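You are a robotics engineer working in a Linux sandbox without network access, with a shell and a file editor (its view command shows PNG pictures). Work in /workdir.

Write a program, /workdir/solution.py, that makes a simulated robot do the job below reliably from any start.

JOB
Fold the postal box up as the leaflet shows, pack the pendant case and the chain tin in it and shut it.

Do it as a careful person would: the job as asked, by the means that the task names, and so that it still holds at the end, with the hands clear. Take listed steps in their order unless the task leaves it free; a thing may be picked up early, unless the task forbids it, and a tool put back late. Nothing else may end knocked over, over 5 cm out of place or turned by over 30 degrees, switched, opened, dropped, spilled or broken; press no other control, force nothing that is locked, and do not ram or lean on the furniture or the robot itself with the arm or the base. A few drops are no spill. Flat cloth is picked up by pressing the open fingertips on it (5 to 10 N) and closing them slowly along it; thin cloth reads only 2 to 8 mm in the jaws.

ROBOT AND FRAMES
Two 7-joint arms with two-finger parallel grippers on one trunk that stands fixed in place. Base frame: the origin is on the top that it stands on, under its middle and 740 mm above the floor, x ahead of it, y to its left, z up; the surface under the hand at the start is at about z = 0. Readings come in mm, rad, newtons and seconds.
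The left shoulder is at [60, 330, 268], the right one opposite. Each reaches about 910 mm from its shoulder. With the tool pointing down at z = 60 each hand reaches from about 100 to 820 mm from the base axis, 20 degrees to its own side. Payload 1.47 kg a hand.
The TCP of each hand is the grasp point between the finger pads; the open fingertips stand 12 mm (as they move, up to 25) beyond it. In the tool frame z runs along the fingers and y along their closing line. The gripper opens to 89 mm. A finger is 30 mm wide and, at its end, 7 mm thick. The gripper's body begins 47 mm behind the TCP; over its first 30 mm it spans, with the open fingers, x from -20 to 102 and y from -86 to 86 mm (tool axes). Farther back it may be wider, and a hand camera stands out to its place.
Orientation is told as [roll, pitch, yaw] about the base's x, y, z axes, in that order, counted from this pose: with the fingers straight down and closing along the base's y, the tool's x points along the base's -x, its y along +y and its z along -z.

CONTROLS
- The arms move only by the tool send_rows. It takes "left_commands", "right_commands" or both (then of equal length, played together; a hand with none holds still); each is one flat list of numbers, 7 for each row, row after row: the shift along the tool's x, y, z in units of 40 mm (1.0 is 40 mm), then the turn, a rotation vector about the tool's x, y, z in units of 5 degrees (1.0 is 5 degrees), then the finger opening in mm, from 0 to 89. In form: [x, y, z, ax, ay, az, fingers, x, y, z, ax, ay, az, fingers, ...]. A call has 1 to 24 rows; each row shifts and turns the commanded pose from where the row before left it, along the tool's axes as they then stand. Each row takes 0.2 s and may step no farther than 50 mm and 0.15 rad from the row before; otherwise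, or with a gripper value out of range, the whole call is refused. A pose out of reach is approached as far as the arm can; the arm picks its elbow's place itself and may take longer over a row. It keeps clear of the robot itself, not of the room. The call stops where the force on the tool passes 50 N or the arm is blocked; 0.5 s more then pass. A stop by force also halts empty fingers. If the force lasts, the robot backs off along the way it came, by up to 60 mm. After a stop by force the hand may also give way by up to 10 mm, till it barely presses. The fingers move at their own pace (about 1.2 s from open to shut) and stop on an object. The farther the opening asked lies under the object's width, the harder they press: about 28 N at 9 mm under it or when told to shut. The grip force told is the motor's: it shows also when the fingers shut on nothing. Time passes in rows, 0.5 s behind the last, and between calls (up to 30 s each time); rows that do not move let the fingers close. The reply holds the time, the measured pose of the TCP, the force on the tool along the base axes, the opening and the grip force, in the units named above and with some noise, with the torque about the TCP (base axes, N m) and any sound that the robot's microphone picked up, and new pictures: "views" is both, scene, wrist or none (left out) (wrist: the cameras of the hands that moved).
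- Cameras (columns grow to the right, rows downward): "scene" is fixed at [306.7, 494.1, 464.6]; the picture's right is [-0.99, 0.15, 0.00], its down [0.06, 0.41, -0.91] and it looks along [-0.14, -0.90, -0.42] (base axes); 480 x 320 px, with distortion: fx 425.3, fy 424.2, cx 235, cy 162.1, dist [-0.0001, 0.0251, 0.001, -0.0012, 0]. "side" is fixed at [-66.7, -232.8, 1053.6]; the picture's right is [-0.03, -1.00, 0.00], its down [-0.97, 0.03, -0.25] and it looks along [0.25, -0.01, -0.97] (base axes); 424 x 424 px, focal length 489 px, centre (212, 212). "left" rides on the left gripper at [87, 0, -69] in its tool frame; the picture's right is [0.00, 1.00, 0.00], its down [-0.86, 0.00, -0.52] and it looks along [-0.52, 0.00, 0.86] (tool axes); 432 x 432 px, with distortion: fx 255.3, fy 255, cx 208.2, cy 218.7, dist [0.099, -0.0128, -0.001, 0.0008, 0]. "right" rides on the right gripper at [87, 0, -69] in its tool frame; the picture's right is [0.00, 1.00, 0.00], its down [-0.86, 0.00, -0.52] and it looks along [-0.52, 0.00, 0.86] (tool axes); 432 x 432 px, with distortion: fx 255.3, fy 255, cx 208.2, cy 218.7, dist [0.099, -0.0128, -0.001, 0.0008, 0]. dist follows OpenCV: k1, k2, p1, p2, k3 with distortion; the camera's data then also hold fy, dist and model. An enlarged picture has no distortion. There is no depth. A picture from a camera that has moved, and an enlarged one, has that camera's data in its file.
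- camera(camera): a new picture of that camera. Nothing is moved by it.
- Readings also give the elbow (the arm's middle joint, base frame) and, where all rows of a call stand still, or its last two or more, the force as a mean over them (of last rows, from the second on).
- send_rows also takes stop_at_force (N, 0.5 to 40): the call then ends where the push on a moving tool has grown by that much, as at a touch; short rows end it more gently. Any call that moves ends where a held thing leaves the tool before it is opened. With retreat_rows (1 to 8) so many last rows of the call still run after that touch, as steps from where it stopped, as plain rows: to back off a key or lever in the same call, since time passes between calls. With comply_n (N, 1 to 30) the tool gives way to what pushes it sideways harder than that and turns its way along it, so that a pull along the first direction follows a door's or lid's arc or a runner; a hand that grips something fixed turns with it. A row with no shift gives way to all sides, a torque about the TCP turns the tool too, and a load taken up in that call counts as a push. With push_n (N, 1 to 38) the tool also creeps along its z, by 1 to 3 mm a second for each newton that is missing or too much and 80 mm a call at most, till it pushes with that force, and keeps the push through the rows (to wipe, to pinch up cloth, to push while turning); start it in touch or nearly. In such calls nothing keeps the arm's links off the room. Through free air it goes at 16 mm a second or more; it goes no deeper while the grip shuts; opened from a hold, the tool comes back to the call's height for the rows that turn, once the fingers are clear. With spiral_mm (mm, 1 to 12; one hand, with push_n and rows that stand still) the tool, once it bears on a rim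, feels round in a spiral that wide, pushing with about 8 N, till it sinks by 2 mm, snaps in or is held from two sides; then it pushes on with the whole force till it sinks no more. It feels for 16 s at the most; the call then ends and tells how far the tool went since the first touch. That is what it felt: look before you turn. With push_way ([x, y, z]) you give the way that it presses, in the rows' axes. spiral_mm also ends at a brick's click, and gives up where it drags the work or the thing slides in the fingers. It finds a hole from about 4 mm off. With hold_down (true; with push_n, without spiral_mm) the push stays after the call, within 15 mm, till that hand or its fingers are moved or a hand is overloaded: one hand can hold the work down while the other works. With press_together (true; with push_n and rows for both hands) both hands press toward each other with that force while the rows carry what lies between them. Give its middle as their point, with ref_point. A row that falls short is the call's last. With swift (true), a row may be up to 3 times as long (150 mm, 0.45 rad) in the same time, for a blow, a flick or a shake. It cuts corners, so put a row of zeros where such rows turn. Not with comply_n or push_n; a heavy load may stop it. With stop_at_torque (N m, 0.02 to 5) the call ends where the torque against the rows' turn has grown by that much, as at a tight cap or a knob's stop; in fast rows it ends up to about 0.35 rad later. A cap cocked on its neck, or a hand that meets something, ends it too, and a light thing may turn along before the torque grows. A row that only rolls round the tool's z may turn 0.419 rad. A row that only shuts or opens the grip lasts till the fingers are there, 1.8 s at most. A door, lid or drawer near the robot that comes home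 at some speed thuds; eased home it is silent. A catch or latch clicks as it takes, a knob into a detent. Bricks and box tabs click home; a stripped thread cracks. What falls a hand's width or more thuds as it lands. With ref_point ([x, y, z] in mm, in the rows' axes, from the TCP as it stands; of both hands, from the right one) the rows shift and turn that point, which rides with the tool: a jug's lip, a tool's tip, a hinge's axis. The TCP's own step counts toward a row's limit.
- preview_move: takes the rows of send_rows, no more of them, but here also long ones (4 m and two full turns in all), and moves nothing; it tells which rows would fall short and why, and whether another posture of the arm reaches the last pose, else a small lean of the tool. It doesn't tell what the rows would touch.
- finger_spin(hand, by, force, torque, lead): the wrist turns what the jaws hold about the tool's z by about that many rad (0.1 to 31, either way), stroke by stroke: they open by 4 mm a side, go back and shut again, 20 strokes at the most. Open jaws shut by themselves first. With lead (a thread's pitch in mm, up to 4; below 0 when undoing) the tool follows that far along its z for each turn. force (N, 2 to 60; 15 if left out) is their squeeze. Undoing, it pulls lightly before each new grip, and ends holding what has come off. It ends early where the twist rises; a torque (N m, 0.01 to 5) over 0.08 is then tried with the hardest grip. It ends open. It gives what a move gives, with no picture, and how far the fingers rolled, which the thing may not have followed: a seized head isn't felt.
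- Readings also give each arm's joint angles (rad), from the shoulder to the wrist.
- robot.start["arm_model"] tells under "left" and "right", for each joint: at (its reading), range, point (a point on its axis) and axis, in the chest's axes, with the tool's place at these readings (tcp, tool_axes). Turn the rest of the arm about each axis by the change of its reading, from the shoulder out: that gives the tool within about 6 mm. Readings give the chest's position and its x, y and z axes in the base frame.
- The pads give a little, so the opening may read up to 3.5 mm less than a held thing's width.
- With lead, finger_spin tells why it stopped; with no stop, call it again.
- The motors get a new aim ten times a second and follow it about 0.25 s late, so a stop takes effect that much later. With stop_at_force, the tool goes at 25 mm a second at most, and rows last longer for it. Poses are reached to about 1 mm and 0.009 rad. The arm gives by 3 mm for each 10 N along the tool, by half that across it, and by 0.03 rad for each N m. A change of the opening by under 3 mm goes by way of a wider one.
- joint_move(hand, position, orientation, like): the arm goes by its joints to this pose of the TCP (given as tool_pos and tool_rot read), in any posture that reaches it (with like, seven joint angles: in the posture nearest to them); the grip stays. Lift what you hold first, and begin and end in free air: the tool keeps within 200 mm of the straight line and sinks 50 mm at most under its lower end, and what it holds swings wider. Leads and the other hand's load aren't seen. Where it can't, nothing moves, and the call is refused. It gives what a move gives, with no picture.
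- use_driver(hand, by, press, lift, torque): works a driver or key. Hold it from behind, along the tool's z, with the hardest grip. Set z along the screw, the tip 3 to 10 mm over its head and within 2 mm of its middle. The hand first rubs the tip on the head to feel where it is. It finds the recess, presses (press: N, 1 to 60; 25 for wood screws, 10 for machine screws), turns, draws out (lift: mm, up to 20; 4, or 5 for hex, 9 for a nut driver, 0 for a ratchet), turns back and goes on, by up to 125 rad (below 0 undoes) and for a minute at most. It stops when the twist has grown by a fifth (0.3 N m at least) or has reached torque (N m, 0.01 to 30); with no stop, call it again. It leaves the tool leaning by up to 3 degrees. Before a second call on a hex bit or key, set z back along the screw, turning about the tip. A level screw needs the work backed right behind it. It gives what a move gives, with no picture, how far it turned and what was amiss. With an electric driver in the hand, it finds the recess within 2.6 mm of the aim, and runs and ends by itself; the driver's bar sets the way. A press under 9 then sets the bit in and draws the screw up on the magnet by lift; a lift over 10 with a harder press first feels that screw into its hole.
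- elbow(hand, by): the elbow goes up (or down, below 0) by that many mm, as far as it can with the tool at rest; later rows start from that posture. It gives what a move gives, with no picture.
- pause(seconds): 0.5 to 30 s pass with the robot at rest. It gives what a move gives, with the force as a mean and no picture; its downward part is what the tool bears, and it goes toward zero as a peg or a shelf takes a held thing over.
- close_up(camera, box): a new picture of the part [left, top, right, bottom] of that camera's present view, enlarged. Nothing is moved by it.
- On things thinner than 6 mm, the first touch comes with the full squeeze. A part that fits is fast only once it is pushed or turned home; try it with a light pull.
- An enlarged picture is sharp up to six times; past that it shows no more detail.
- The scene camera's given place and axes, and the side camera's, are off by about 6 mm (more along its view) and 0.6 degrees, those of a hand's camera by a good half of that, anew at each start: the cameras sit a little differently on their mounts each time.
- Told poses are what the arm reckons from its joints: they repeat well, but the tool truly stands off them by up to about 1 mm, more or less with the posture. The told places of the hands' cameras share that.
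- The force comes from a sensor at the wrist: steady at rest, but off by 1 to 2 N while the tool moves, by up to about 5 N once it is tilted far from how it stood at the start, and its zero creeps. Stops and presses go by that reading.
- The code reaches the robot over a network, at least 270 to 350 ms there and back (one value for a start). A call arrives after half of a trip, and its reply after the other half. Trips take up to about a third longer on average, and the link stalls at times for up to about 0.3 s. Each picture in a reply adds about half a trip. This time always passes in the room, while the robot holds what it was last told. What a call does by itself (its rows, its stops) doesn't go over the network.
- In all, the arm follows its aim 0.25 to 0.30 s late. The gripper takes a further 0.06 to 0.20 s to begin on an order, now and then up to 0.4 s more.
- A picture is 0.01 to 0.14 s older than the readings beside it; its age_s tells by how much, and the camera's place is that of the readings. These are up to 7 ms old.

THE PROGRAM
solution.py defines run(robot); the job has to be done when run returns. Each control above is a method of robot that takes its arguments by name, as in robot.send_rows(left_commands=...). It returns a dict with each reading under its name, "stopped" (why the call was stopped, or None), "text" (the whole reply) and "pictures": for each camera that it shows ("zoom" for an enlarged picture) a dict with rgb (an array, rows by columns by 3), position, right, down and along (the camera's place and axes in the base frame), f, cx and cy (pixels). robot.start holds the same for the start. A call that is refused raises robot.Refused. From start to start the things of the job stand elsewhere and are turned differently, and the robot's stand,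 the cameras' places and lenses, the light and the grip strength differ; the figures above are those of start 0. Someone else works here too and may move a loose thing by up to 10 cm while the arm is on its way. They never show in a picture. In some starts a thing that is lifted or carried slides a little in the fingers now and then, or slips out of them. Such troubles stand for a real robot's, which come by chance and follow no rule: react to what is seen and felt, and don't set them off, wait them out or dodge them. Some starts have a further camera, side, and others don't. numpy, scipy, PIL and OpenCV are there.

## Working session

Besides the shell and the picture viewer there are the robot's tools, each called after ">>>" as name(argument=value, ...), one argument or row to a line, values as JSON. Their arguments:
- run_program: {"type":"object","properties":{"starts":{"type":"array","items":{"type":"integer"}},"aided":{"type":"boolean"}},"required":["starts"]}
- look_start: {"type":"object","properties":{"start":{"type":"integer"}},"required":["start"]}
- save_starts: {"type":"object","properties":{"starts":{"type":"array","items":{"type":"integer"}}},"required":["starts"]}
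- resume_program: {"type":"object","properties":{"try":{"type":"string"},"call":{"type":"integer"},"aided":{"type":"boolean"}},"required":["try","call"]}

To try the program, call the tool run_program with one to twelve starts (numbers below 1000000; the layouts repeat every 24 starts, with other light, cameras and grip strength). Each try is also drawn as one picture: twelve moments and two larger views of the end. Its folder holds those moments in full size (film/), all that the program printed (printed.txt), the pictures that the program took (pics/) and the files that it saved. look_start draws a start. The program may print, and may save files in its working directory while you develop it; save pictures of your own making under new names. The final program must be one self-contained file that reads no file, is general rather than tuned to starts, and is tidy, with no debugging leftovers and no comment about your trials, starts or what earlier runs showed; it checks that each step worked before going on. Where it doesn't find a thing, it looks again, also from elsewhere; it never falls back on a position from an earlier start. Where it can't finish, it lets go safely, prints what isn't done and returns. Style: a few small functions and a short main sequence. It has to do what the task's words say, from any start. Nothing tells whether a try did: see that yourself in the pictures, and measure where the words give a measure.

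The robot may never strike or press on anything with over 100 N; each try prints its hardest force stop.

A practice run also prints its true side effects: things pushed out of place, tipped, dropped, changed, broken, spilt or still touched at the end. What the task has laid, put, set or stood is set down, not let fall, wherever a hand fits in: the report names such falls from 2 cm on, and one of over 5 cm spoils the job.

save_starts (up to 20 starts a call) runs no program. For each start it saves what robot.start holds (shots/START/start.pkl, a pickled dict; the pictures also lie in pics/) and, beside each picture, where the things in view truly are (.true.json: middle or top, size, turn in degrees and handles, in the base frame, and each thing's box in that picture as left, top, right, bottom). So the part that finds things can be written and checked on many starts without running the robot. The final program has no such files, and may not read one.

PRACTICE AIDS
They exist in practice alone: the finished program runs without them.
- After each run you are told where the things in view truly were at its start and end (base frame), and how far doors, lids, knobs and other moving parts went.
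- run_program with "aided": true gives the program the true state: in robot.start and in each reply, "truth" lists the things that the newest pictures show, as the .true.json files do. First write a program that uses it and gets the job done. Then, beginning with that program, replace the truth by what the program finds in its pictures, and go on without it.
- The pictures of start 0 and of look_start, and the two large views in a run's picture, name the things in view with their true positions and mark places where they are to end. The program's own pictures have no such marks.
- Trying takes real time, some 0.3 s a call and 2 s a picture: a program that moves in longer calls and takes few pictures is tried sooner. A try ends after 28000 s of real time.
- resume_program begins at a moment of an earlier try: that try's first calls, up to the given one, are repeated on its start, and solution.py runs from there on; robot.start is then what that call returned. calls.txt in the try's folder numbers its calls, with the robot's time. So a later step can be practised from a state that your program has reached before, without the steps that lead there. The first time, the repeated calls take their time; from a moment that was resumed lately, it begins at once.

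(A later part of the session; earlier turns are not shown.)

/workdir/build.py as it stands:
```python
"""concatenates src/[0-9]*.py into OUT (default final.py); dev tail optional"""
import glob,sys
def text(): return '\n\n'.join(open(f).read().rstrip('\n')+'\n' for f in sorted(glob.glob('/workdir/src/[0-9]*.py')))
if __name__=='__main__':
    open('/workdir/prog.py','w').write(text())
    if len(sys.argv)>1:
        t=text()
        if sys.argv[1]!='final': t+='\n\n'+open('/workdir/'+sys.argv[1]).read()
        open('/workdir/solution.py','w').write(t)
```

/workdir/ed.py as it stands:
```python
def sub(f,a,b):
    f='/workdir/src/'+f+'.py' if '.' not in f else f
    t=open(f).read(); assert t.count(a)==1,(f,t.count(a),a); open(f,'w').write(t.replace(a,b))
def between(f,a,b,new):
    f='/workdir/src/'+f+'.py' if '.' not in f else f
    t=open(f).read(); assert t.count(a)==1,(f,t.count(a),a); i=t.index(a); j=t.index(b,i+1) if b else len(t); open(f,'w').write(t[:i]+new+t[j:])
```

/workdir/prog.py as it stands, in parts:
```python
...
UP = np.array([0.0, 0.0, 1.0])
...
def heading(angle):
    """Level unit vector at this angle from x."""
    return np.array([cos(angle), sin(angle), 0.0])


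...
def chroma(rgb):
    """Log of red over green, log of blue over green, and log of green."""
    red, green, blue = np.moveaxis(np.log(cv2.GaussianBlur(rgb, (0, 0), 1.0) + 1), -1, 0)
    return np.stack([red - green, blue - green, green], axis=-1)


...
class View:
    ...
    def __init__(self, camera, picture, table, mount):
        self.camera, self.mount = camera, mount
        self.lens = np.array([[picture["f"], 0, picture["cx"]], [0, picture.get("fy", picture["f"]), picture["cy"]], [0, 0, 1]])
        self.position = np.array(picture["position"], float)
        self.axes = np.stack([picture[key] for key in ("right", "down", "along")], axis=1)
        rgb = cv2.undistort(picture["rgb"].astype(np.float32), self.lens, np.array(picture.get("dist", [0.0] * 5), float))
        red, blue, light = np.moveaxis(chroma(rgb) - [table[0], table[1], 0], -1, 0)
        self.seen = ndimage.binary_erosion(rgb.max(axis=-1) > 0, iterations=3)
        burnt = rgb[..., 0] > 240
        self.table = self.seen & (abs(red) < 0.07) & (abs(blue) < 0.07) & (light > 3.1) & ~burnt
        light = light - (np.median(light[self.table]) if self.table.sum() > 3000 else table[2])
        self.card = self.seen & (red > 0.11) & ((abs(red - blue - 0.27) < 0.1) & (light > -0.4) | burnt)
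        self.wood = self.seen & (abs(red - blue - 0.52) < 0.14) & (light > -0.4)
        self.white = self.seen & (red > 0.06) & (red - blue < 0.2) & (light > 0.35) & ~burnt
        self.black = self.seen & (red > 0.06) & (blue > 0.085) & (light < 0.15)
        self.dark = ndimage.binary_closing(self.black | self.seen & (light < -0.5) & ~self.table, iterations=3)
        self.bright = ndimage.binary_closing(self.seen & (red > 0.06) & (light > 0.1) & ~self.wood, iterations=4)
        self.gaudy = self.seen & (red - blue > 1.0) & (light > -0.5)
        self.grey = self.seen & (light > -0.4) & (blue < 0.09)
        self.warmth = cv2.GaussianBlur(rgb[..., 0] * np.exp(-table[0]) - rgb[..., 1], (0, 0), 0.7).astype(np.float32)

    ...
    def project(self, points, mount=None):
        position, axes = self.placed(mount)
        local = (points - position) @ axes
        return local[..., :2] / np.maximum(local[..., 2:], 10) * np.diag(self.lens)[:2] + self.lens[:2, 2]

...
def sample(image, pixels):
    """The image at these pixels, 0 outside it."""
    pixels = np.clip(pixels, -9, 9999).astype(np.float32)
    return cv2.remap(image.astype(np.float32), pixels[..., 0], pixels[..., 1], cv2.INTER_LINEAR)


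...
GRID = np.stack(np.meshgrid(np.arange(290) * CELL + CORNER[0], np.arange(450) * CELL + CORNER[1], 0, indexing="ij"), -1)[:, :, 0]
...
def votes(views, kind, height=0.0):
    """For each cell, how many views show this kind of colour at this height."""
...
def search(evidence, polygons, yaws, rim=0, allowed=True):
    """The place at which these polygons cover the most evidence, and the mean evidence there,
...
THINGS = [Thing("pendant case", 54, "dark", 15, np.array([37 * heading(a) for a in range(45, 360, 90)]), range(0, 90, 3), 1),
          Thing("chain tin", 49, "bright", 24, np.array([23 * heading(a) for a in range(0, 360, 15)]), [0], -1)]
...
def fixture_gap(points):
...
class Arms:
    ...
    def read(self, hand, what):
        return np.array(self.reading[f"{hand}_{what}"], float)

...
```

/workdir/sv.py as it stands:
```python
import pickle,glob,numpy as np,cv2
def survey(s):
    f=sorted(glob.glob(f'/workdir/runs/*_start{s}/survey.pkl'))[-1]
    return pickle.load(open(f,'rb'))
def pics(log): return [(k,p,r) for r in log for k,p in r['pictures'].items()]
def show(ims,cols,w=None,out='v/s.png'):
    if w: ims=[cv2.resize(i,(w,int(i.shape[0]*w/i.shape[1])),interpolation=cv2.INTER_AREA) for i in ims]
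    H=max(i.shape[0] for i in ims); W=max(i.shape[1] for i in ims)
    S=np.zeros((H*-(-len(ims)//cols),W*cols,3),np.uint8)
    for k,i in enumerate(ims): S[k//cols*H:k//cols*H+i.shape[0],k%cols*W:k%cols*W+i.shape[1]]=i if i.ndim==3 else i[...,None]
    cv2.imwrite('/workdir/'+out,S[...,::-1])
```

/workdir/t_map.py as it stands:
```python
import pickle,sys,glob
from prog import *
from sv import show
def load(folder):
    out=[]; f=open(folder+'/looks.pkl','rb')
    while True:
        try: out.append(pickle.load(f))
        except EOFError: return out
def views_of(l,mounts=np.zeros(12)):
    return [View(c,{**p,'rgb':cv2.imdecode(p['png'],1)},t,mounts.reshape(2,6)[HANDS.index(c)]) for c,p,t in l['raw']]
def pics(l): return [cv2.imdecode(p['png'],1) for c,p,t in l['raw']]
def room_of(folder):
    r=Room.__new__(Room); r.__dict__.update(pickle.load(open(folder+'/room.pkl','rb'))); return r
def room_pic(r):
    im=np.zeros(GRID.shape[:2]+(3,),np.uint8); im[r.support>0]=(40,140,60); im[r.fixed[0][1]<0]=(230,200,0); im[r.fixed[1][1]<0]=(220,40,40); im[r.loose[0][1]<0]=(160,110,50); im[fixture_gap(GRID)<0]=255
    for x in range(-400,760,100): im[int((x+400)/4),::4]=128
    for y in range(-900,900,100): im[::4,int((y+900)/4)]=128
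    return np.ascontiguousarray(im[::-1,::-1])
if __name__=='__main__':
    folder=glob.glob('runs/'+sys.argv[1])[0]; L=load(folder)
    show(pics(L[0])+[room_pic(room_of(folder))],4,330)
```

View /workdir/v/s.png

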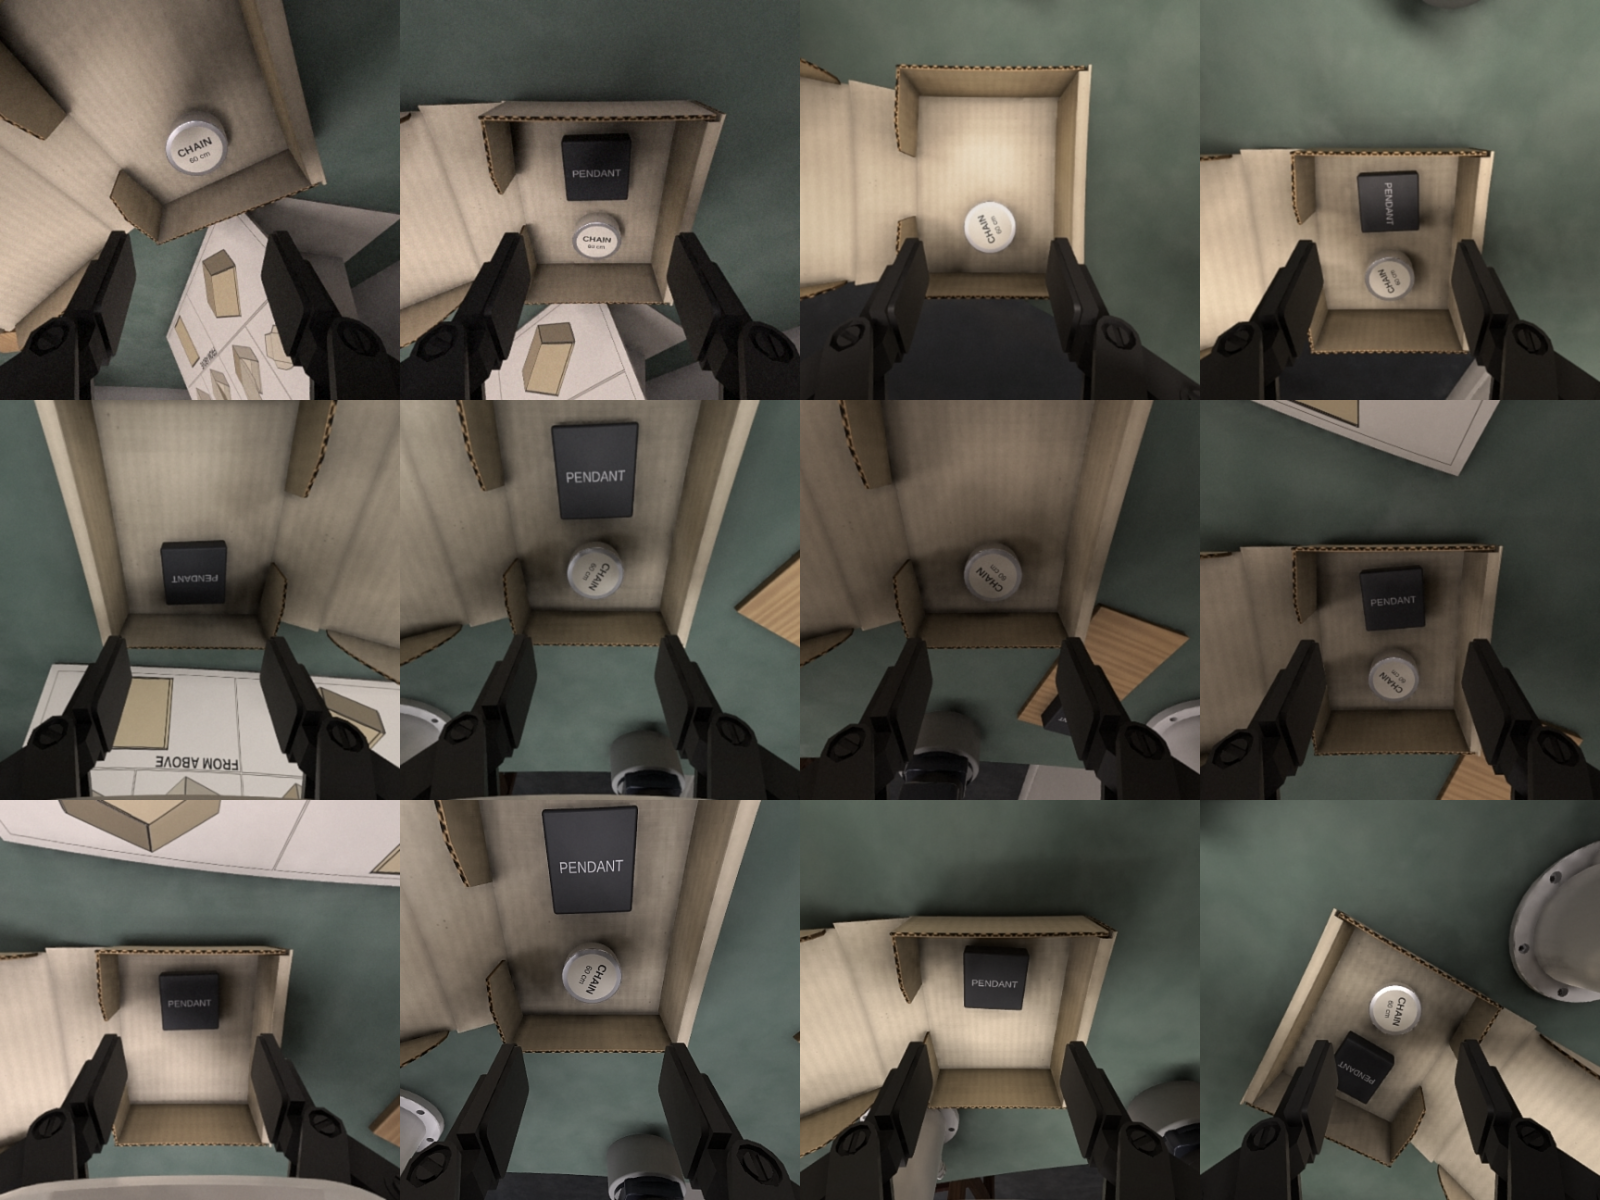

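```bash
cd /workdir; cat > t_in.py <<'EOF'
from t_map import *
import os
ims=[]; data=[]
for folder in sorted(glob.glob('runs/03[6789]_*')+glob.glob('runs/044*')):
    if not os.path.exists(folder+'/looks.pkl'): continue
    L=load(folder)
    log=open(f'{folder}/log.txt').read().split('\n')
    ns=[int(l.split()[0][1:]) for l in log if 'ACT set_down' in l]
    for n in ns:
        ls=[l for l in L if l['n']>n and 'ok' in l]
        if not ls: continue
        l=ls[0]
        line=[x for x in log if x.startswith(f'#{n} ') and 'ACT' in x][0]
        h=0 if ' left ' in line else 1
        T=l['T']
        data.append(dict(folder=folder,n=n,raw=l['raw'],h=h,T=T,place=l['place'],angles=l['angles'],mounts=l['before'][1],what='tin' if "'width': 49" in line else 'case'))
pickle.dump(data,open('inbox.pkl','wb'))
for d in data:
    if d['what']!='tin' or 'chain tin' not in d['T']: continue
    c,p,t=d['raw'][d['h']]; rgb=cv2.imdecode(p['png'],1); v=views_of(d,d['mounts'])[d['h']]
    u=cv2.undistort(rgb.astype(np.float32),v.lens,np.array(p['dist'],float)); ch=chroma(u)-[t[0],t[1],0]
    ctr=np.array(d['T']['chain tin']['centre'],float); ctr[2]=21
    def ring(r,z): return np.array([ctr*[1,1,0]+UP*z+r*heading(a) for a in range(0,360,10)])
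    o=[]
    for pts in (np.vstack([ring(r,21) for r in (5,10,15,19)]),ring(23,21),ring(40,3)):
        px=v.project(pts)[None]; val=np.stack([sample(ch[...,k],px)[0] for k in range(3)],-1); m=np.median(val,0)
        o.append(f'r{m[0]:.2f} r-b{m[0]-m[1]:.2f}±{np.std(val[:,0]-val[:,1]):.2f} l{m[2]-t[2]:.2f}')
    print(d['folder'][5:],*o,sep=' | ')
EOF
python3 t_in.py; cat o2.txt
```

```text
036_start1 | r0.18 r-b0.18±0.03 l0.29 | r0.17 r-b0.13±0.04 l0.18 | r0.21 r-b0.28±0.05 l0.13
036_start14 | r0.16 r-b0.13±0.03 l0.75 | r0.15 r-b0.10±0.03 l0.45 | r0.20 r-b0.26±0.02 l0.37
036_start17 | r0.17 r-b0.17±0.03 l0.26 | r0.18 r-b0.15±0.06 l0.20 | r0.21 r-b0.27±0.01 l0.23
036_start19 | r0.16 r-b0.14±0.01 l0.49 | r0.16 r-b0.10±0.06 l0.17 | r0.21 r-b0.26±0.02 l0.08
036_start3 | r0.17 r-b0.16±0.02 l0.37 | r0.17 r-b0.13±0.06 l0.26 | r0.21 r-b0.28±0.02 l0.14
036_start7 | r0.18 r-b0.18±0.01 l0.10 | r0.18 r-b0.14±0.09 l-0.36 | r0.21 r-b0.28±0.02 l-0.19
037_start0 | r0.19 r-b0.20±0.04 l-0.17 | r0.16 r-b0.10±0.02 l-0.16 | r0.22 r-b0.29±0.03 l-0.15
037_start10 | r0.17 r-b0.15±0.02 l0.58 | r0.16 r-b0.09±0.05 l0.37 | r0.22 r-b0.27±0.03 l0.22
037_start11 | r0.17 r-b0.16±0.02 l0.61 | r0.17 r-b0.16±0.04 l0.15 | r0.21 r-b0.26±0.02 l0.17
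037_start3 | r0.17 r-b0.16±0.02 l0.40 | r0.17 r-b0.12±0.06 l0.22 | r0.22 r-b0.28±0.02 l0.09
037_start6 | r0.18 r-b0.19±0.02 l0.49 | r0.16 r-b0.12±0.14 l0.29 | r0.22 r-b0.28±0.03 l0.15
037_start9 | r0.19 r-b0.22±0.03 l0.03 | r0.20 r-b0.24±0.02 l-0.11 | r0.22 r-b0.30±0.10 l-0.17
038_start13 | r0.13 r-b0.08±0.02 l0.67 | r0.14 r-b0.06±0.03 l0.53 | r0.19 r-b0.23±0.03 l0.32
038_start15 | r0.19 r-b0.21±0.02 l0.15 | r0.17 r-b0.13±0.05 l0.01 | r0.22 r-b0.28±0.04 l-0.05
038_start16 | r0.18 r-b0.18±0.02 l0.37 | r0.16 r-b0.10±0.05 l0.29 | r0.21 r-b0.27±0.04 l-0.10
038_start18 | r0.18 r-b0.17±0.02 l0.47 | r0.17 r-b0.13±0.02 l0.28 | r0.22 r-b0.28±0.03 l0.24
038_start2 | r0.18 r-b0.18±0.02 l0.23 | r0.15 r-b0.08±0.06 l0.45 | r0.33 r-b0.51±0.02 l0.01
038_start2 | r0.18 r-b0.18±0.04 l0.20 | r0.18 r-b0.15±0.05 l0.01 | r0.21 r-b0.27±0.02 l0.05
038_start22 | r0.18 r-b0.19±0.03 l0.13 | r0.18 r-b0.15±0.04 l-0.12 | r0.22 r-b0.31±0.04 l-0.31
038_start23 | r0.18 r-b0.19±0.01 l0.33 | r0.19 r-b0.17±0.07 l-0.06 | r0.21 r-b0.27±0.03 l0.08
038_start4 | r0.17 r-b0.17±0.02 l0.39 | r0.18 r-b0.14±0.05 l0.25 | r0.21 r-b0.28±0.03 l0.24
038_start5 | r0.17 r-b0.16±0.03 l0.28 | r0.17 r-b0.13±0.04 l-0.04 | r0.22 r-b0.28±0.04 l-0.17
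038_start8 | r0.19 r-b0.20±0.02 l0.04 | r0.16 r-b0.11±0.06 l0.19 | r0.21 r-b0.27±0.03 l0.10
039_start12 | r0.18 r-b0.18±0.02 l-0.17 | r0.18 r-b0.16±0.05 l-0.29 | r0.21 r-b0.27±0.05 l-0.28
039_start20 | r0.17 r-b0.15±0.03 l0.27 | r0.17 r-b0.12±0.07 l0.07 | r0.21 r-b0.26±0.04 l0.13
039_start21 | r0.17 r-b0.15±0.02 l0.56 | r0.16 r-b0.11±0.06 l0.26 | r0.21 r-b0.26±0.02 l0.07
039_start45 | r0.16 r-b0.14±0.02 l0.54 | r0.15 r-b0.10±0.06 l0.48 | r0.20 r-b0.25±0.03 l0.36
044_start8 | r0.16 r-b0.15±0.02 l0.62 | r0.17 r-b0.12±0.05 l0.38 | r0.20 r-b0.25±0.01 l0.30
```

```bash
cd /workdir; ps aux | grep dry2 | head -4; cat dry2.py | head -120; cat o2.txt
```

```text
agent    10091  0.0  0.0   4320  2672 ?        S    07:46   0:00 grep dry2
"""dev: whole program on a kinematic stand-in with drawn pictures. usage: dry2.py LAYOUT..."""
import sys,io,time,traceback,contextlib
from t_room import *
import prog
np.set_printoptions(precision=0,suppress=True)
class Fake:
    class Refused(Exception): pass
    def __init__(s,n):
        log=survey(n); s.start=log[0]; s.old=[(k,p) for k,p,r in pics(log[1:]) if k in HANDS]; T=tru(log)
        s.col={c:table_colour([p for k,p in s.old if k==c]) for c in HANDS}
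        s.place=boxpose(T); s.angles={}; s.r=dict(s.start); s.t=0; s.n=0; s.worst=[]; s.job=None; s.ctx=''
        b=T['order board']; s.board=np.r_[b['centre'][:2],b['yaw']]; s.things={t.name:np.r_[T[t.name]['centre'][:2],b['yaw']] for t in THINGS}
        s.p={h:[np.array(s.r[h+'_tool_pos']),Rotation.from_euler('xyz',s.r[h+'_tool_rot']).as_matrix()@TOOL_DOWN,s.r[h+'_opening'],np.array(s.r[h+'_joint angles'])] for h in HANDS}
    def out(s):
        r=dict(stopped=None,t=s.t); s.n+=1
        for h,(p,R,g,q) in s.p.items():
            r.update({h+'_tool_pos':p,h+'_tool_rot':Rotation.from_matrix(R@TOOL_DOWN).as_euler('xyz'),h+'_opening':g,h+'_force':np.zeros(3),h+'_joint angles':q})
        return r
    def chk(s,kind):
        B={h:body(h,s.p[h][3],s.p[h][2]) for h in HANDS}; g=gaps_between(*B.values()).min(); s.worst.append((g,'arms',kind,s.ctx))
        if s.job.sight.room and 'case' not in s.ctx and 'tin' not in s.ctx:
            for h in HANDS: s.worst.append((s.job.sight.room.arm_gap(h,B[h]),'room',kind,s.ctx))
        if kind=='jm':
            box=to_base(s.place,box_points(s.angles))
            for h in HANDS: s.worst.append((gaps_between(B[h],(box,np.zeros(len(box)))).min(),'box',kind,s.ctx))
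    def send_rows(s,left_commands=None,right_commands=None,**kw):
        rows={h:np.reshape(c,(-1,7)) for h,c in(('left',left_commands),('right',right_commands)) if c}
        n={len(c) for c in rows.values()}; assert len(n)==1; n=n.pop(); s.t+=.2*n+.9
        for i in range(n):
            for h,c in rows.items():
                w=c[i]; p,R,g,q=s.p[h]; assert n<=24 and np.linalg.norm(w[:3])*40<=50 and np.radians(np.linalg.norm(w[3:6])*5)<=.15 and 0<=w[6]<=89
                p,R=p+R@w[:3]*40,R@Rotation.from_rotvec(np.radians(w[3:6]*5)).as_matrix(); g=max(w[6],50) if s.job.arms.carrier==h else w[6]
                q,sp=solve(h,Pose(p+R[:,2]*tip_length(g),R,g)); s.worst.append((sp*250,'reach','rows',s.ctx)); s.p[h]=[p,R,g,q]
            s.chk('rows')
        return s.out()
    def joint_move(s,hand,position,orientation,like):
        q0=s.p[hand][3]; s.t+=1.7+1.05*abs(like-q0).max()
        for q in np.linspace(q0,like,25): s.p[hand][3]=q; s.chk('jm')
        s.p[hand][:2]=np.array(position),Rotation.from_euler('xyz',orientation).as_matrix()@TOOL_DOWN
        return s.out()
    def pause(s,seconds): s.t+=seconds; return s.out()
    def camera(s,camera):
        s.t+=.6; s.n+=1
        for i,(k,p) in enumerate(s.old):
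            if k==camera: return dict(pictures={k:s.old.pop(i)[1]})
        p,R=s.p[camera][:2]; c=s.col[camera]
        pic=dict(position=p+R@[87,0,-69],right=R[:,1],down=R@unit(np.array([-.86,0,-.52])),along=R@unit(np.array([-.52,0,.86])),f=255,cx=216,cy=216)
        colour=lambda r,b,l:tuple(float(x) for x in np.minimum(np.exp(np.array([c[0]+r,0,c[1]+b])+np.log(90)+l),255))
        im=np.zeros((432,432,3),np.uint8); im[:]=colour(0,0,0); A=np.stack([pic[k] for k in('right','down','along')],1)
        def poly(P,col):
            L=(P-pic['position'])@A; cv2.fillPoly(im,[np.round((L[:,:2]/np.maximum(L[:,2:],10)*255+216)*16).astype(np.int32)],col,cv2.LINE_AA,4)
        poly(to_base(s.board,BOARD),colour(.32,-.19,.3))
        for P in shape(s.angles)[0]: poly(to_base(s.place,P),colour(.2,-.04,.7))
        for t in THINGS:
            if t.name in s.things: poly(to_base(s.things[t.name],t.outline*1.06+UP*t.level),colour(.14,.12,-.4) if t.slot>0 else colour(.16,.03,.8))
        return dict(pictures={camera:dict(pic,rgb=im)})
prog.compliance=lambda h,q:np.zeros((3,3)); Hand.press=lambda s,l:np.zeros(3); Hand.check_width=Hand.check_support=lambda s,*a:None; Hand.feel=lambda s,f=Hand.feel:(f(s)[0],np.array([0,0,3.]))
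_act,_do=Job.act,Job.do
def act(j,a,option,hand,place):
    f=j.arms.robot; name=getattr(a,'func',a).__name__; f.log.append(f'{name[:5]}' if name in('slide','drag','nudge') else ''); _act(j,a,option,hand,place)
    if a in (slide,drag):
        d=option['places'][-1]*(1 if a is slide else .7); f.place=np.r_[to_base(f.place,np.array([[d[0],d[1],0]]))[0,:2],f.place[2]+d[2]]; f.log[-1]=f"{name[0].upper()}{hand[0]}"
    elif name=='nudge':
        d=option["places"][-1]*[1,1,.85]; f.place=np.r_[to_base(f.place,np.array([[d[0],d[1],0]]))[0,:2],f.place[2]+d[2]]; f.log[-1]=f"N{hand[0]}"
    elif a is pick_up: f.things.pop(f.step.name)
    else: f.angles.update(f.step.result); f.log.append(''.join(w[0] for w in f.step.name.split())+':'+hand[0]+(f'@{f.place}' if f.place is not f.last else '')); f.last=f.place
def do(j,step,*a): j.arms.robot.step=step; j.arms.robot.ctx=step.name; _do(j,step,*a); j.arms.robot.ctx='after '+step.name.split()[0]
Job.act,Job.do=act,do
_init=Job.__init__
def init(j,robot): _init(j,robot); robot.job=j
Job.__init__=init
def one(n):
    f=Fake(n); f.log=[]; f.last=None; t=time.time(); o=io.StringIO()
    with contextlib.redirect_stdout(o):
        try: prog.run(f)
        except Exception: print(traceback.format_exc()[-900:])
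    w={}
    for g,*k in sorted(f.worst,key=lambda x:x[0]):
        if g<6: w.setdefault((k[0],k[1]),(round(g),k[2]))
    txt=list(dict.fromkeys(l[:110] for l in o.getvalue().splitlines())) if 'Traceback' not in o.getvalue() else o.getvalue().splitlines()
    return f"{n}: cpu {time.time()-t:.0f} sim {f.t:.0f} calls {f.n} "+' '.join(x for x in f.log if x and ('-v' in sys.argv or ':' not in x)).replace('  ',' ')+(f'\n   tight {w}' if w else '')+''.join('\n   '+l for l in txt)
if __name__=='__main__':
    from multiprocessing import Pool
    with Pool(2) as P:
        for o in P.imap(one,[int(a) for a in sys.argv[1:] if a[0]!='-']): print(o,flush=True)
2: cpu 134 sim 805 calls 434 Dr Dr Sr Sl Sl Sr
13: cpu 151 sim 822 calls 443 Dr Dr Dr Sr Sr Sr Sr
   tight {('reach', 'rows'): (3, 'lid')}
```

```bash
cd /workdir; cat > e1.py <<'EOF'
from ed import *
sub('3_see','''        self.bright = ndimage.binary_closing(self.seen & (red > 0.06) & (light > 0.1) & ~self.wood, iterations=4)
''','''        card_tint = cv2.blur((red - blue) * self.card, (121, 121)) / (cv2.blur(self.card * 1.0, (121, 121)) + 1e-6)
        paler = cv2.blur(red - blue, (5, 5)) < np.maximum(card_tint, 0.26) - 0.045
        self.pale = ndimage.binary_closing(self.seen & (red > 0.06) & (light > -0.4) & paler & ~self.black, iterations=4)
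        self.bright = ndimage.binary_closing(self.seen & (red > 0.06) & (light > 0.1) & ~self.wood, iterations=4)
''')
EOF
python3 e1.py; python3 build.py; cat > t_in2.py <<'EOF'
from t_map import *
import os
np.set_printoptions(precision=2,suppress=True,linewidth=200)
def sc(view,thing,shade,allowed):
    bare = votes([view], "table", thing.level) + votes([view], "wood", thing.level) > 0
    return search(votes([view], shade, thing.level), [thing.outline], thing.yaws[::2], 4, allowed & ~ndimage.binary_erosion(bare, iterations=2))
data=pickle.load(open('inbox.pkl','rb')); ims=[]
for d in data:
    th=THINGS[d['what']=='tin']
    if th.name not in d['T']: continue
    v=views_of(d,d['mounts'])[d['h']]; ctr=np.array(d['T'][th.name]['centre'],float)
    room=room_of(d['folder']); allowed=(room.support > 0) & (fixture_gap(GRID) > 5)
    o=[]
    for shade in (['pale','bright'] if d['what']=='tin' else ['dark']):
        p,s=sc(v,th,shade,allowed); o.append(f'{shade} {s:.2f} e{np.linalg.norm(p[:2]-ctr[:2]):.0f}')
    print(d['folder'][5:],*o,end=' | ')
    if d['what']=='tin': ims.append(np.uint8(v.pale)*255)
    else: ims.append(np.uint8(v.dark)*255)
show(ims[:40],8,200)
EOF
OMP_NUM_THREADS=1 python3 t_in2.py
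```

```text
036_start1 pale 0.94 e4 bright 0.64 e86 | 036_start1 dark 0.67 e15 | 036_start14 pale 0.96 e3 bright 0.78 e79 | 036_start14 dark 0.67 e68 | 036_start17 pale 0.94 e2 bright 0.66 e142 | 036_start17 dark 0.84 e8 | 036_start19 pale 0.97 e2 bright 0.66 e33 | 036_start19 dark 0.80 e8 | 036_start3 pale 0.99 e4 bright 0.67 e221 | 036_start3 dark 0.72 e5 | 036_start7 pale 0.90 e7 bright 0.56 e225 | 036_start7 dark 0.84 e6 | 037_start0 pale 0.79 e2 bright 0.79 e80 | 037_start0 dark 0.71 e293 | 037_start10 pale 0.98 e2 bright 0.69 e236 | 037_start10 dark 0.67 e2 | 037_start11 pale 0.97 e2 bright 0.88 e79 | 037_start11 dark 0.65 e2 | 037_start3 pale 0.94 e1 bright 0.69 e4 | 037_start3 dark 0.70 e8 | 037_start6 pale 0.91 e3 bright 0.68 e147 | 037_start6 dark 0.72 e9 | 037_start9 dark 0.62 e165 | 037_start9 pale 0.59 e257 bright 0.64 e257 | 038_start13 pale 0.68 e2 bright 0.51 e145 | 038_start13 dark 0.95 e4 | 038_start15 pale 0.73 e1 bright 0.66 e148 | 038_start15 dark 0.66 e1 | 038_start16 dark 0.61 e2 | 038_start16 pale 0.93 e1 bright 0.67 e117 | 038_start18 dark 0.66 e15 | 038_start18 pale 0.92 e4 bright 0.72 e257 | 038_start2 pale 0.90 e1 bright 0.89 e1 | 038_start2 dark 0.87 e3 | 038_start2 pale 0.91 e4 bright 0.74 e144 | 038_start2 dark 0.72 e175 | 038_start22 pale 0.93 e2 bright 0.81 e278 | 038_start22 dark 0.93 e8 | 038_start23 pale 0.91 e4 bright 0.57 e319 | 038_start23 dark 0.80 e6 | 038_start4 pale 0.92 e4 bright 0.64 e82 | 038_start4 dark 0.73 e9 | 038_start5 dark 0.93 e7 | 038_start5 pale 0.93 e1 bright 0.64 e108 | 038_start8 pale 0.90 e2 bright 0.67 e144 | 038_start8 dark 0.64 e66 | 039_start12 dark 0.89 e3 | 039_start12 pale 0.89 e4 bright 0.60 e213 | 039_start20 dark 0.90 e4 | 039_start20 pale 0.91 e5 bright 0.55 e151 | 039_start21 dark 0.90 e8 | 039_start21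 pale 0.93 e4 bright 0.76 e64 | 039_start45 dark 0.80 e13 | 039_start45 pale 0.98 e1 bright 0.68 e34 | 044_start8 pale 0.98 e2 bright 0.51 e293 | 044_start8 dark 0.96 e3 | 
```

View /workdir/v/s.png

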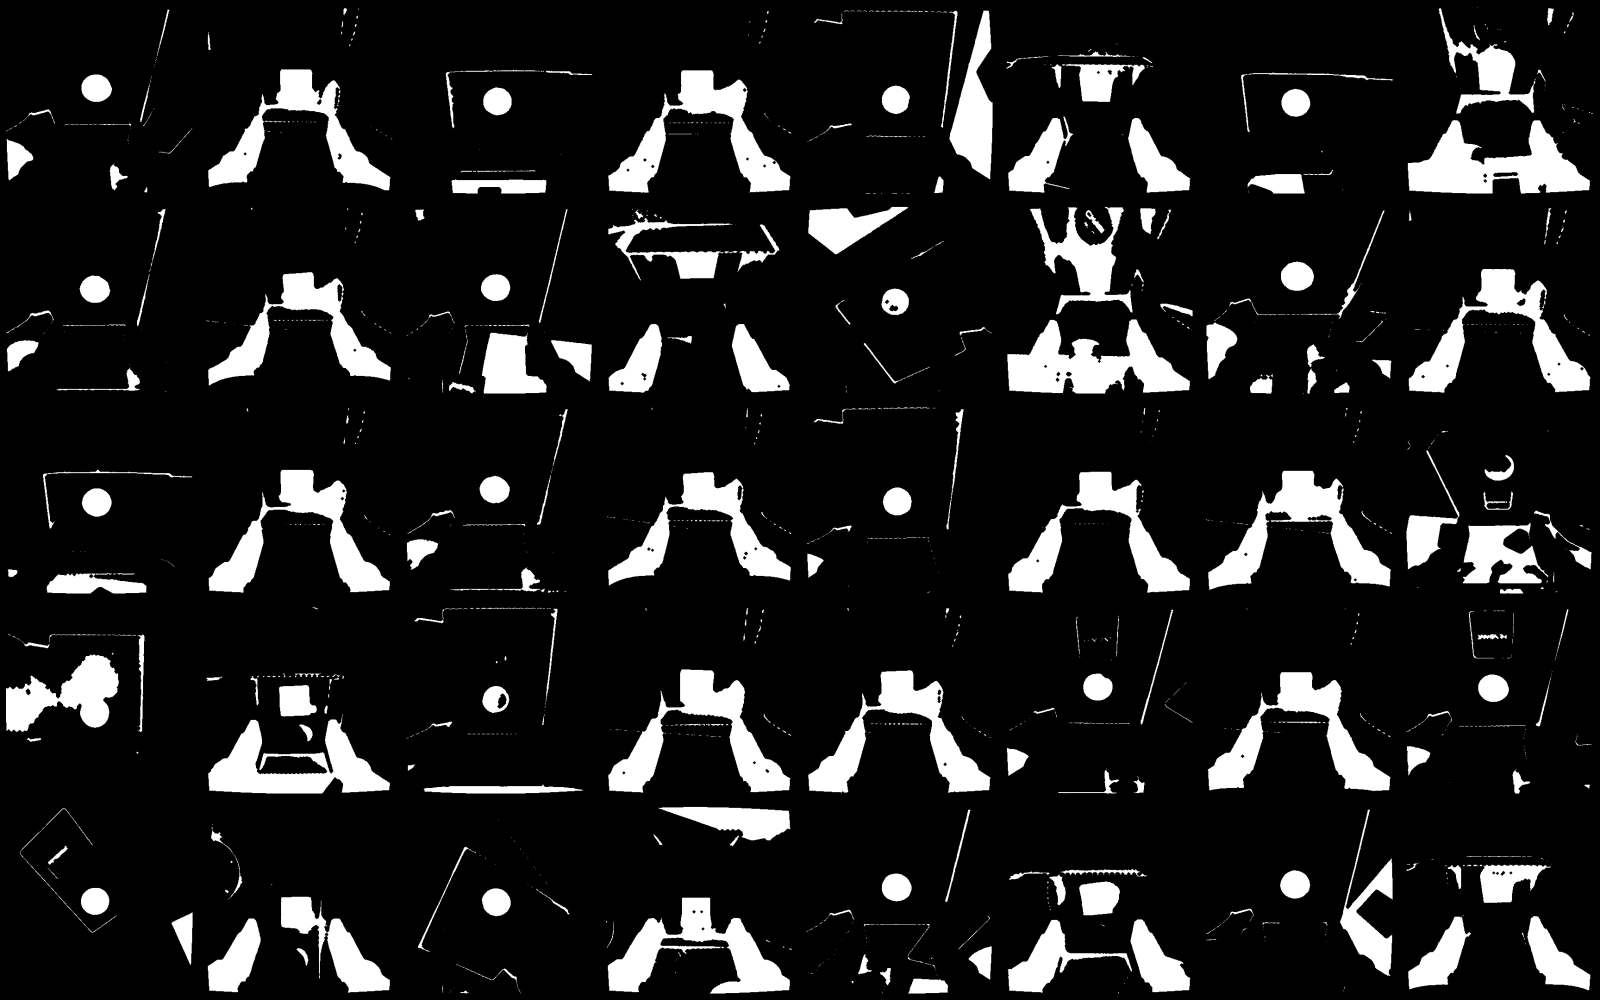

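```bash
cd /workdir; cat > e1.py <<'EOF'
from ed import *
between('3_see','''        self.dark = ndimage''','''        self.gaudy''','''        tint = cv2.blur(red - blue, (5, 5))
        card_tint = cv2.blur(tint * self.card, (121, 121)) / (cv2.blur(self.card * 1.0, (121, 121)) + 1e-6)
        plain = self.seen & ~self.table & (tint < np.maximum(card_tint, 0.26) - 0.038)
        self.dark = ndimage.binary_closing(self.black | plain & (light < -0.5), iterations=3)
        self.pale = ndimage.binary_closing(plain & (red > 0.06) & (light > -0.4) & ~self.black, iterations=4)
        self.dark0 = ndimage.binary_closing(self.black | self.seen & (light < -0.5) & ~self.table, iterations=3)
        self.bright = ndimage.binary_closing(self.seen & (red > 0.06) & (light > 0.1) & ~self.wood, iterations=4)
''')
EOF
python3 e1.py; python3 build.py; cat > t_in2.py <<'EOF'
from t_map import *
import os
from multiprocessing import Pool
np.set_printoptions(precision=2,suppress=True,linewidth=200)
def sc(views,thing,shade,allowed):
    bare = votes(views, "table", thing.level) + votes(views, "wood", thing.level) > 0
    return max((search(votes([view], shade, thing.level), [thing.outline], thing.yaws[::2], 4, allowed & ~ndimage.binary_erosion(bare, iterations=2)) for view in views),key=lambda f:f[1])
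def cases():
    for d in pickle.load(open('inbox.pkl','rb')):
        yield 'box',d['folder'],d['n'],THINGS[d['what']=='tin'].name,dict(raw=[d['raw'][d['h']]]),d['mounts'],d['T']
    for folder in sorted(glob.glob('runs/03[6789]_*')+glob.glob('runs/04[4-9]*')):
        if not os.path.exists(folder+'/looks.pkl'): continue
        m=np.zeros(12)
        for l in load(folder):
            if 'before' in l: m=l['before'][1]
            if 'things' in l:
                for name in l['things']: yield ('survey' if len(l['things'])>1 else 'near' if len(l['raw'])==1 else 'peer'),folder,l['n'],name,dict(raw=l['raw']),m,l['T']
def one(c):
    kind,folder,n,name,l,m,T=c
    if name not in T: return None
    th=[t for t in THINGS if t.name==name][0]; V=views_of(l,m); ctr=np.array(T[name]['centre'],float)
    room=room_of(folder); allowed=(room.support > 0) & (fixture_gap(GRID) > 5); o=[]
    for shade in (['pale','bright'] if 'tin' in name else ['dark','dark0']):
        p,s=sc(V,th,shade,allowed); o+=[s,np.linalg.norm(p[:2]-ctr[:2])]
    return kind,name,folder[5:],n,*o
if __name__=='__main__':
    with Pool(2) as P: R=[r for r in P.imap(one,cases()) if r]
    for kind in ('box','survey','near','peer'):
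        for th in THINGS:
            Q=[r for r in R if r[:2]==(kind,th.name)]
            if not Q: continue
            A=np.array([r[4:] for r in Q])
            for k in (0,2):
                ok=A[:,k]>.84; print(kind,th.name,'new' if k==0 else 'old',len(A),'found',ok.sum(),'median score %.2f'%np.median(A[:,k]),'err med %.1f max %.0f'%(np.median(A[ok,k+1]),A[ok,k+1].max(initial=0)))
            print('    ',[(r[2],r[3],round(float(r[4]),2),int(r[5])) for r in Q if r[4]<.84 or r[5]>9][:12])
EOF
OMP_NUM_THREADS=1 python3 t_in2.py; cat o2.txt
```

```text
box pendant case new 28 found 27 median score 0.95 err med 2.2 max 6
box pendant case old 28 found 8 median score 0.73 err med 4.5 max 8
     [('036_start7', 394, 0.76, 10)]
box chain tin new 28 found 26 median score 0.93 err med 2.2 max 7
box chain tin old 28 found 2 median score 0.67 err med 40.1 max 79
     [('037_start9', 414, 0.59, 257), ('038_start13', 451, 0.61, 2)]
survey pendant case new 33 found 30 median score 0.89 err med 7.4 max 44
survey pendant case old 33 found 32 median score 0.97 err med 5.0 max 18
     [('036_start19', 12, 0.59, 166), ('036_start3', 12, 0.84, 9), ('036_start7', 12, 0.93, 22), ('037_start10', 12, 0.89, 10), ('037_start11', 12, 0.86, 12), ('037_start13', 12, 0.98, 44), ('037_start15', 12, 0.92, 11), ('037_start2', 12, 0.91, 14), ('037_start3', 12, 0.83, 9), ('037_start5', 12, 0.93, 28), ('038_start13', 12, 0.99, 44), ('038_start15', 12, 0.93, 11)]
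survey chain tin new 33 found 28 median score 0.89 err med 4.1 max 28
survey chain tin old 33 found 33 median score 0.98 err med 5.4 max 24
     [('036_start1', 12, 0.82, 3), ('036_start19', 12, 0.78, 13), ('036_start7', 12, 0.81, 4), ('037_start10', 12, 0.81, 9), ('037_start13', 12, 0.85, 28), ('037_start2', 12, 0.89, 17), ('038_start13', 12, 0.86, 24), ('038_start2', 12, 0.93, 17), ('039_start26', 12, 0.81, 4)]
near pendant case new 31 found 31 median score 0.95 err med 4.0 max 10
near pendant case old 31 found 19 median score 0.88 err med 3.0 max 7
     [('039_start20', 487, 0.95, 10)]
near chain tin new 33 found 28 median score 0.89 err med 2.2 max 4
near chain tin old 33 found 17 median score 0.84 err med 3.2 max 4
     [('038_start15', 384, 0.68, 2), ('038_start18', 449, 0.82, 2), ('038_start18', 472, 0.83, 1), ('038_start23', 395, 0.62, 593), ('038_start5', 431, 0.73, 2)]
peer pendant case new 13 found 13 median score 0.89 err med 3.6 max 8
peer pendant case old 13 found 13 median score 0.94 err med 3.2 max 7
     []
peer chain tin new 18 found 16 median score 0.90 err med 3.0 max 7
peer chain tin old 18 found 16 median score 0.94 err med 2.5 max 7
     [('038_start23', 400, 0.51, 652), ('038_start23', 405, 0.64, 376)]
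2: cpu 134 sim 805 calls 434 Dr Dr Sr Sl Sl Sr
13: cpu 151 sim 822 calls 443 Dr Dr Dr Sr Sr Sr Sr
   tight {('reach', 'rows'): (3, 'lid')}
20: cpu 114 sim 875 calls 496 Dr Dr Dr Dr Dr Sl Sl Sl Sl Sl Sr
```

```bash
cd /workdir; cat > e1.py <<'EOF'
from ed import *
between('3_see','''        tint = cv2.blur(red - blue''','''        self.dark = ndimage''','''        tint, share = cv2.blur(red - blue, (3, 3)), cv2.blur(self.card * 1.0, (121, 121))
        card_tint = cv2.blur(tint * self.card, (121, 121)) / (share + 1e-6)
        plain = self.seen & ~self.table & (tint < np.where(share > 0.33, np.maximum(card_tint, 0.25) - 0.04, 0.37))
''')
sub('3_see','''plain & (red > 0.06) & (light > -0.4) & ~self.black''','''plain & (red > 0.06) & (light > -0.3) & ~self.black''')
EOF
python3 e1.py; python3 build.py; OMP_NUM_THREADS=1 python3 t_in2.py; cat o2.txt
```

```text
box pendant case new 28 found 17 median score 0.86 err med 3.6 max 13
box pendant case old 28 found 8 median score 0.73 err med 4.5 max 8
     [('036_start1', 430, 0.77, 15), ('036_start14', 395, 0.77, 5), ('036_start7', 394, 0.77, 6), ('037_start0', 409, 0.79, 7), ('037_start10', 492, 0.74, 3), ('037_start11', 404, 0.76, 3), ('037_start3', 405, 0.86, 11), ('037_start9', 393, 0.66, 0), ('038_start15', 423, 0.7, 1), ('038_start16', 488, 0.75, 3), ('038_start18', 438, 0.81, 15), ('038_start2', 494, 0.86, 13)]
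box chain tin new 28 found 24 median score 0.91 err med 3.1 max 7
box chain tin old 28 found 2 median score 0.67 err med 40.1 max 79
     [('037_start9', 414, 0.59, 257), ('038_start13', 451, 0.68, 2), ('038_start15', 401, 0.64, 1), ('039_start12', 431, 0.82, 4)]
survey pendant case new 33 found 32 median score 0.94 err med 5.2 max 24
survey pendant case old 33 found 32 median score 0.97 err med 5.0 max 18
     [('036_start19', 12, 0.59, 166), ('036_start3', 12, 0.9, 12), ('037_start3', 12, 0.9, 12), ('037_start5', 12, 0.95, 24), ('038_start5', 12, 0.96, 24)]
survey chain tin new 33 found 31 median score 0.96 err med 5.1 max 11
survey chain tin old 33 found 33 median score 0.98 err med 5.4 max 24
     [('036_start19', 12, 0.81, 9), ('037_start10', 12, 0.83, 9), ('037_start13', 12, 0.88, 10), ('038_start13', 12, 0.88, 10)]
near pendant case new 31 found 31 median score 0.98 err med 3.6 max 7
near pendant case old 31 found 19 median score 0.88 err med 3.0 max 7
     []
near chain tin new 33 found 32 median score 0.91 err med 2.2 max 4
near chain tin old 33 found 17 median score 0.84 err med 3.2 max 4
     [('038_start23', 395, 0.62, 361)]
peer pendant case new 13 found 13 median score 0.93 err med 3.0 max 5
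peer pendant case old 13 found 13 median score 0.94 err med 3.2 max 7
     []
peer chain tin new 18 found 16 median score 0.95 err med 2.2 max 4
peer chain tin old 18 found 16 median score 0.94 err med 2.5 max 7
     [('038_start23', 400, 0.52, 648), ('038_start23', 405, 0.64, 376)]
2: cpu 134 sim 805 calls 434 Dr Dr Sr Sl Sl Sr
13: cpu 151 sim 822 calls 443 Dr Dr Dr Sr Sr Sr Sr
   tight {('reach', 'rows'): (3, 'lid')}
20: cpu 114 sim 875 calls 496 Dr Dr Dr Dr Dr Sl Sl Sl Sl Sl Sr
21: cpu 384 sim 1039 calls 573 Nr Dr Dr Dr Dr Sr Sl Sr Sl Sl Sr Sr Sl Sl Sl Sr
12: cpu 236 sim 859 calls 462 Nl Dr Dr Sr Sr Sr Sr Sr
7: cpu 89 sim 786 calls 414 Sr Sr Sr Sr
```

```bash
cd /workdir; cat > e1.py <<'EOF'
from ed import *
between('3_see','''        tint, share = cv2.blur(red - blue''','''        self.dark = ndimage''','''        tint = cv2.blur(red - blue, (5, 5))
        tan = 1.0 * ((red > 0.11) & (abs(tint - 0.29) < 0.1))
        share, card_tint = cv2.blur(tan, (121, 121)), cv2.blur(tint * tan, (121, 121))
        plain = self.seen & ~self.table & (tint < np.where(share > 0.25, card_tint / (share + 1e-6) - 0.04, 0.38))
''')
EOF
python3 e1.py; python3 build.py; OMP_NUM_THREADS=1 python3 t_in2.py
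```

```text
box pendant case new 28 found 27 median score 0.95 err med 2.2 max 6
box pendant case old 28 found 8 median score 0.73 err med 4.5 max 8
     [('036_start7', 394, 0.76, 10)]
box chain tin new 28 found 25 median score 0.94 err med 2.2 max 7
box chain tin old 28 found 2 median score 0.67 err med 40.1 max 79
     [('037_start9', 414, 0.59, 257), ('038_start15', 401, 0.83, 1), ('039_start12', 431, 0.82, 4)]
survey pendant case new 33 found 32 median score 0.95 err med 5.9 max 24
survey pendant case old 33 found 32 median score 0.97 err med 5.0 max 18
     [('036_start19', 12, 0.6, 194), ('036_start3', 12, 0.91, 12), ('037_start3', 12, 0.91, 12), ('037_start5', 12, 0.96, 24), ('038_start5', 12, 0.96, 24)]
survey chain tin new 33 found 31 median score 0.96 err med 4.1 max 8
survey chain tin old 33 found 33 median score 0.98 err med 5.4 max 24
     [('036_start19', 12, 0.8, 9), ('037_start10', 12, 0.82, 9)]
near pendant case new 31 found 31 median score 0.98 err med 3.6 max 7
near pendant case old 31 found 19 median score 0.88 err med 3.0 max 7
     []
near chain tin new 33 found 32 median score 0.91 err med 2.2 max 4
near chain tin old 33 found 17 median score 0.84 err med 3.2 max 4
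     [('038_start23', 395, 0.68, 589)]
peer pendant case new 13 found 13 median score 0.93 err med 3.2 max 5
peer pendant case old 13 found 13 median score 0.94 err med 3.2 max 7
     []
peer chain tin new 18 found 16 median score 0.95 err med 2.2 max 4
peer chain tin old 18 found 16 median score 0.94 err med 2.5 max 7
     [('038_start23', 400, 0.52, 648), ('038_start23', 405, 0.64, 376)]
```

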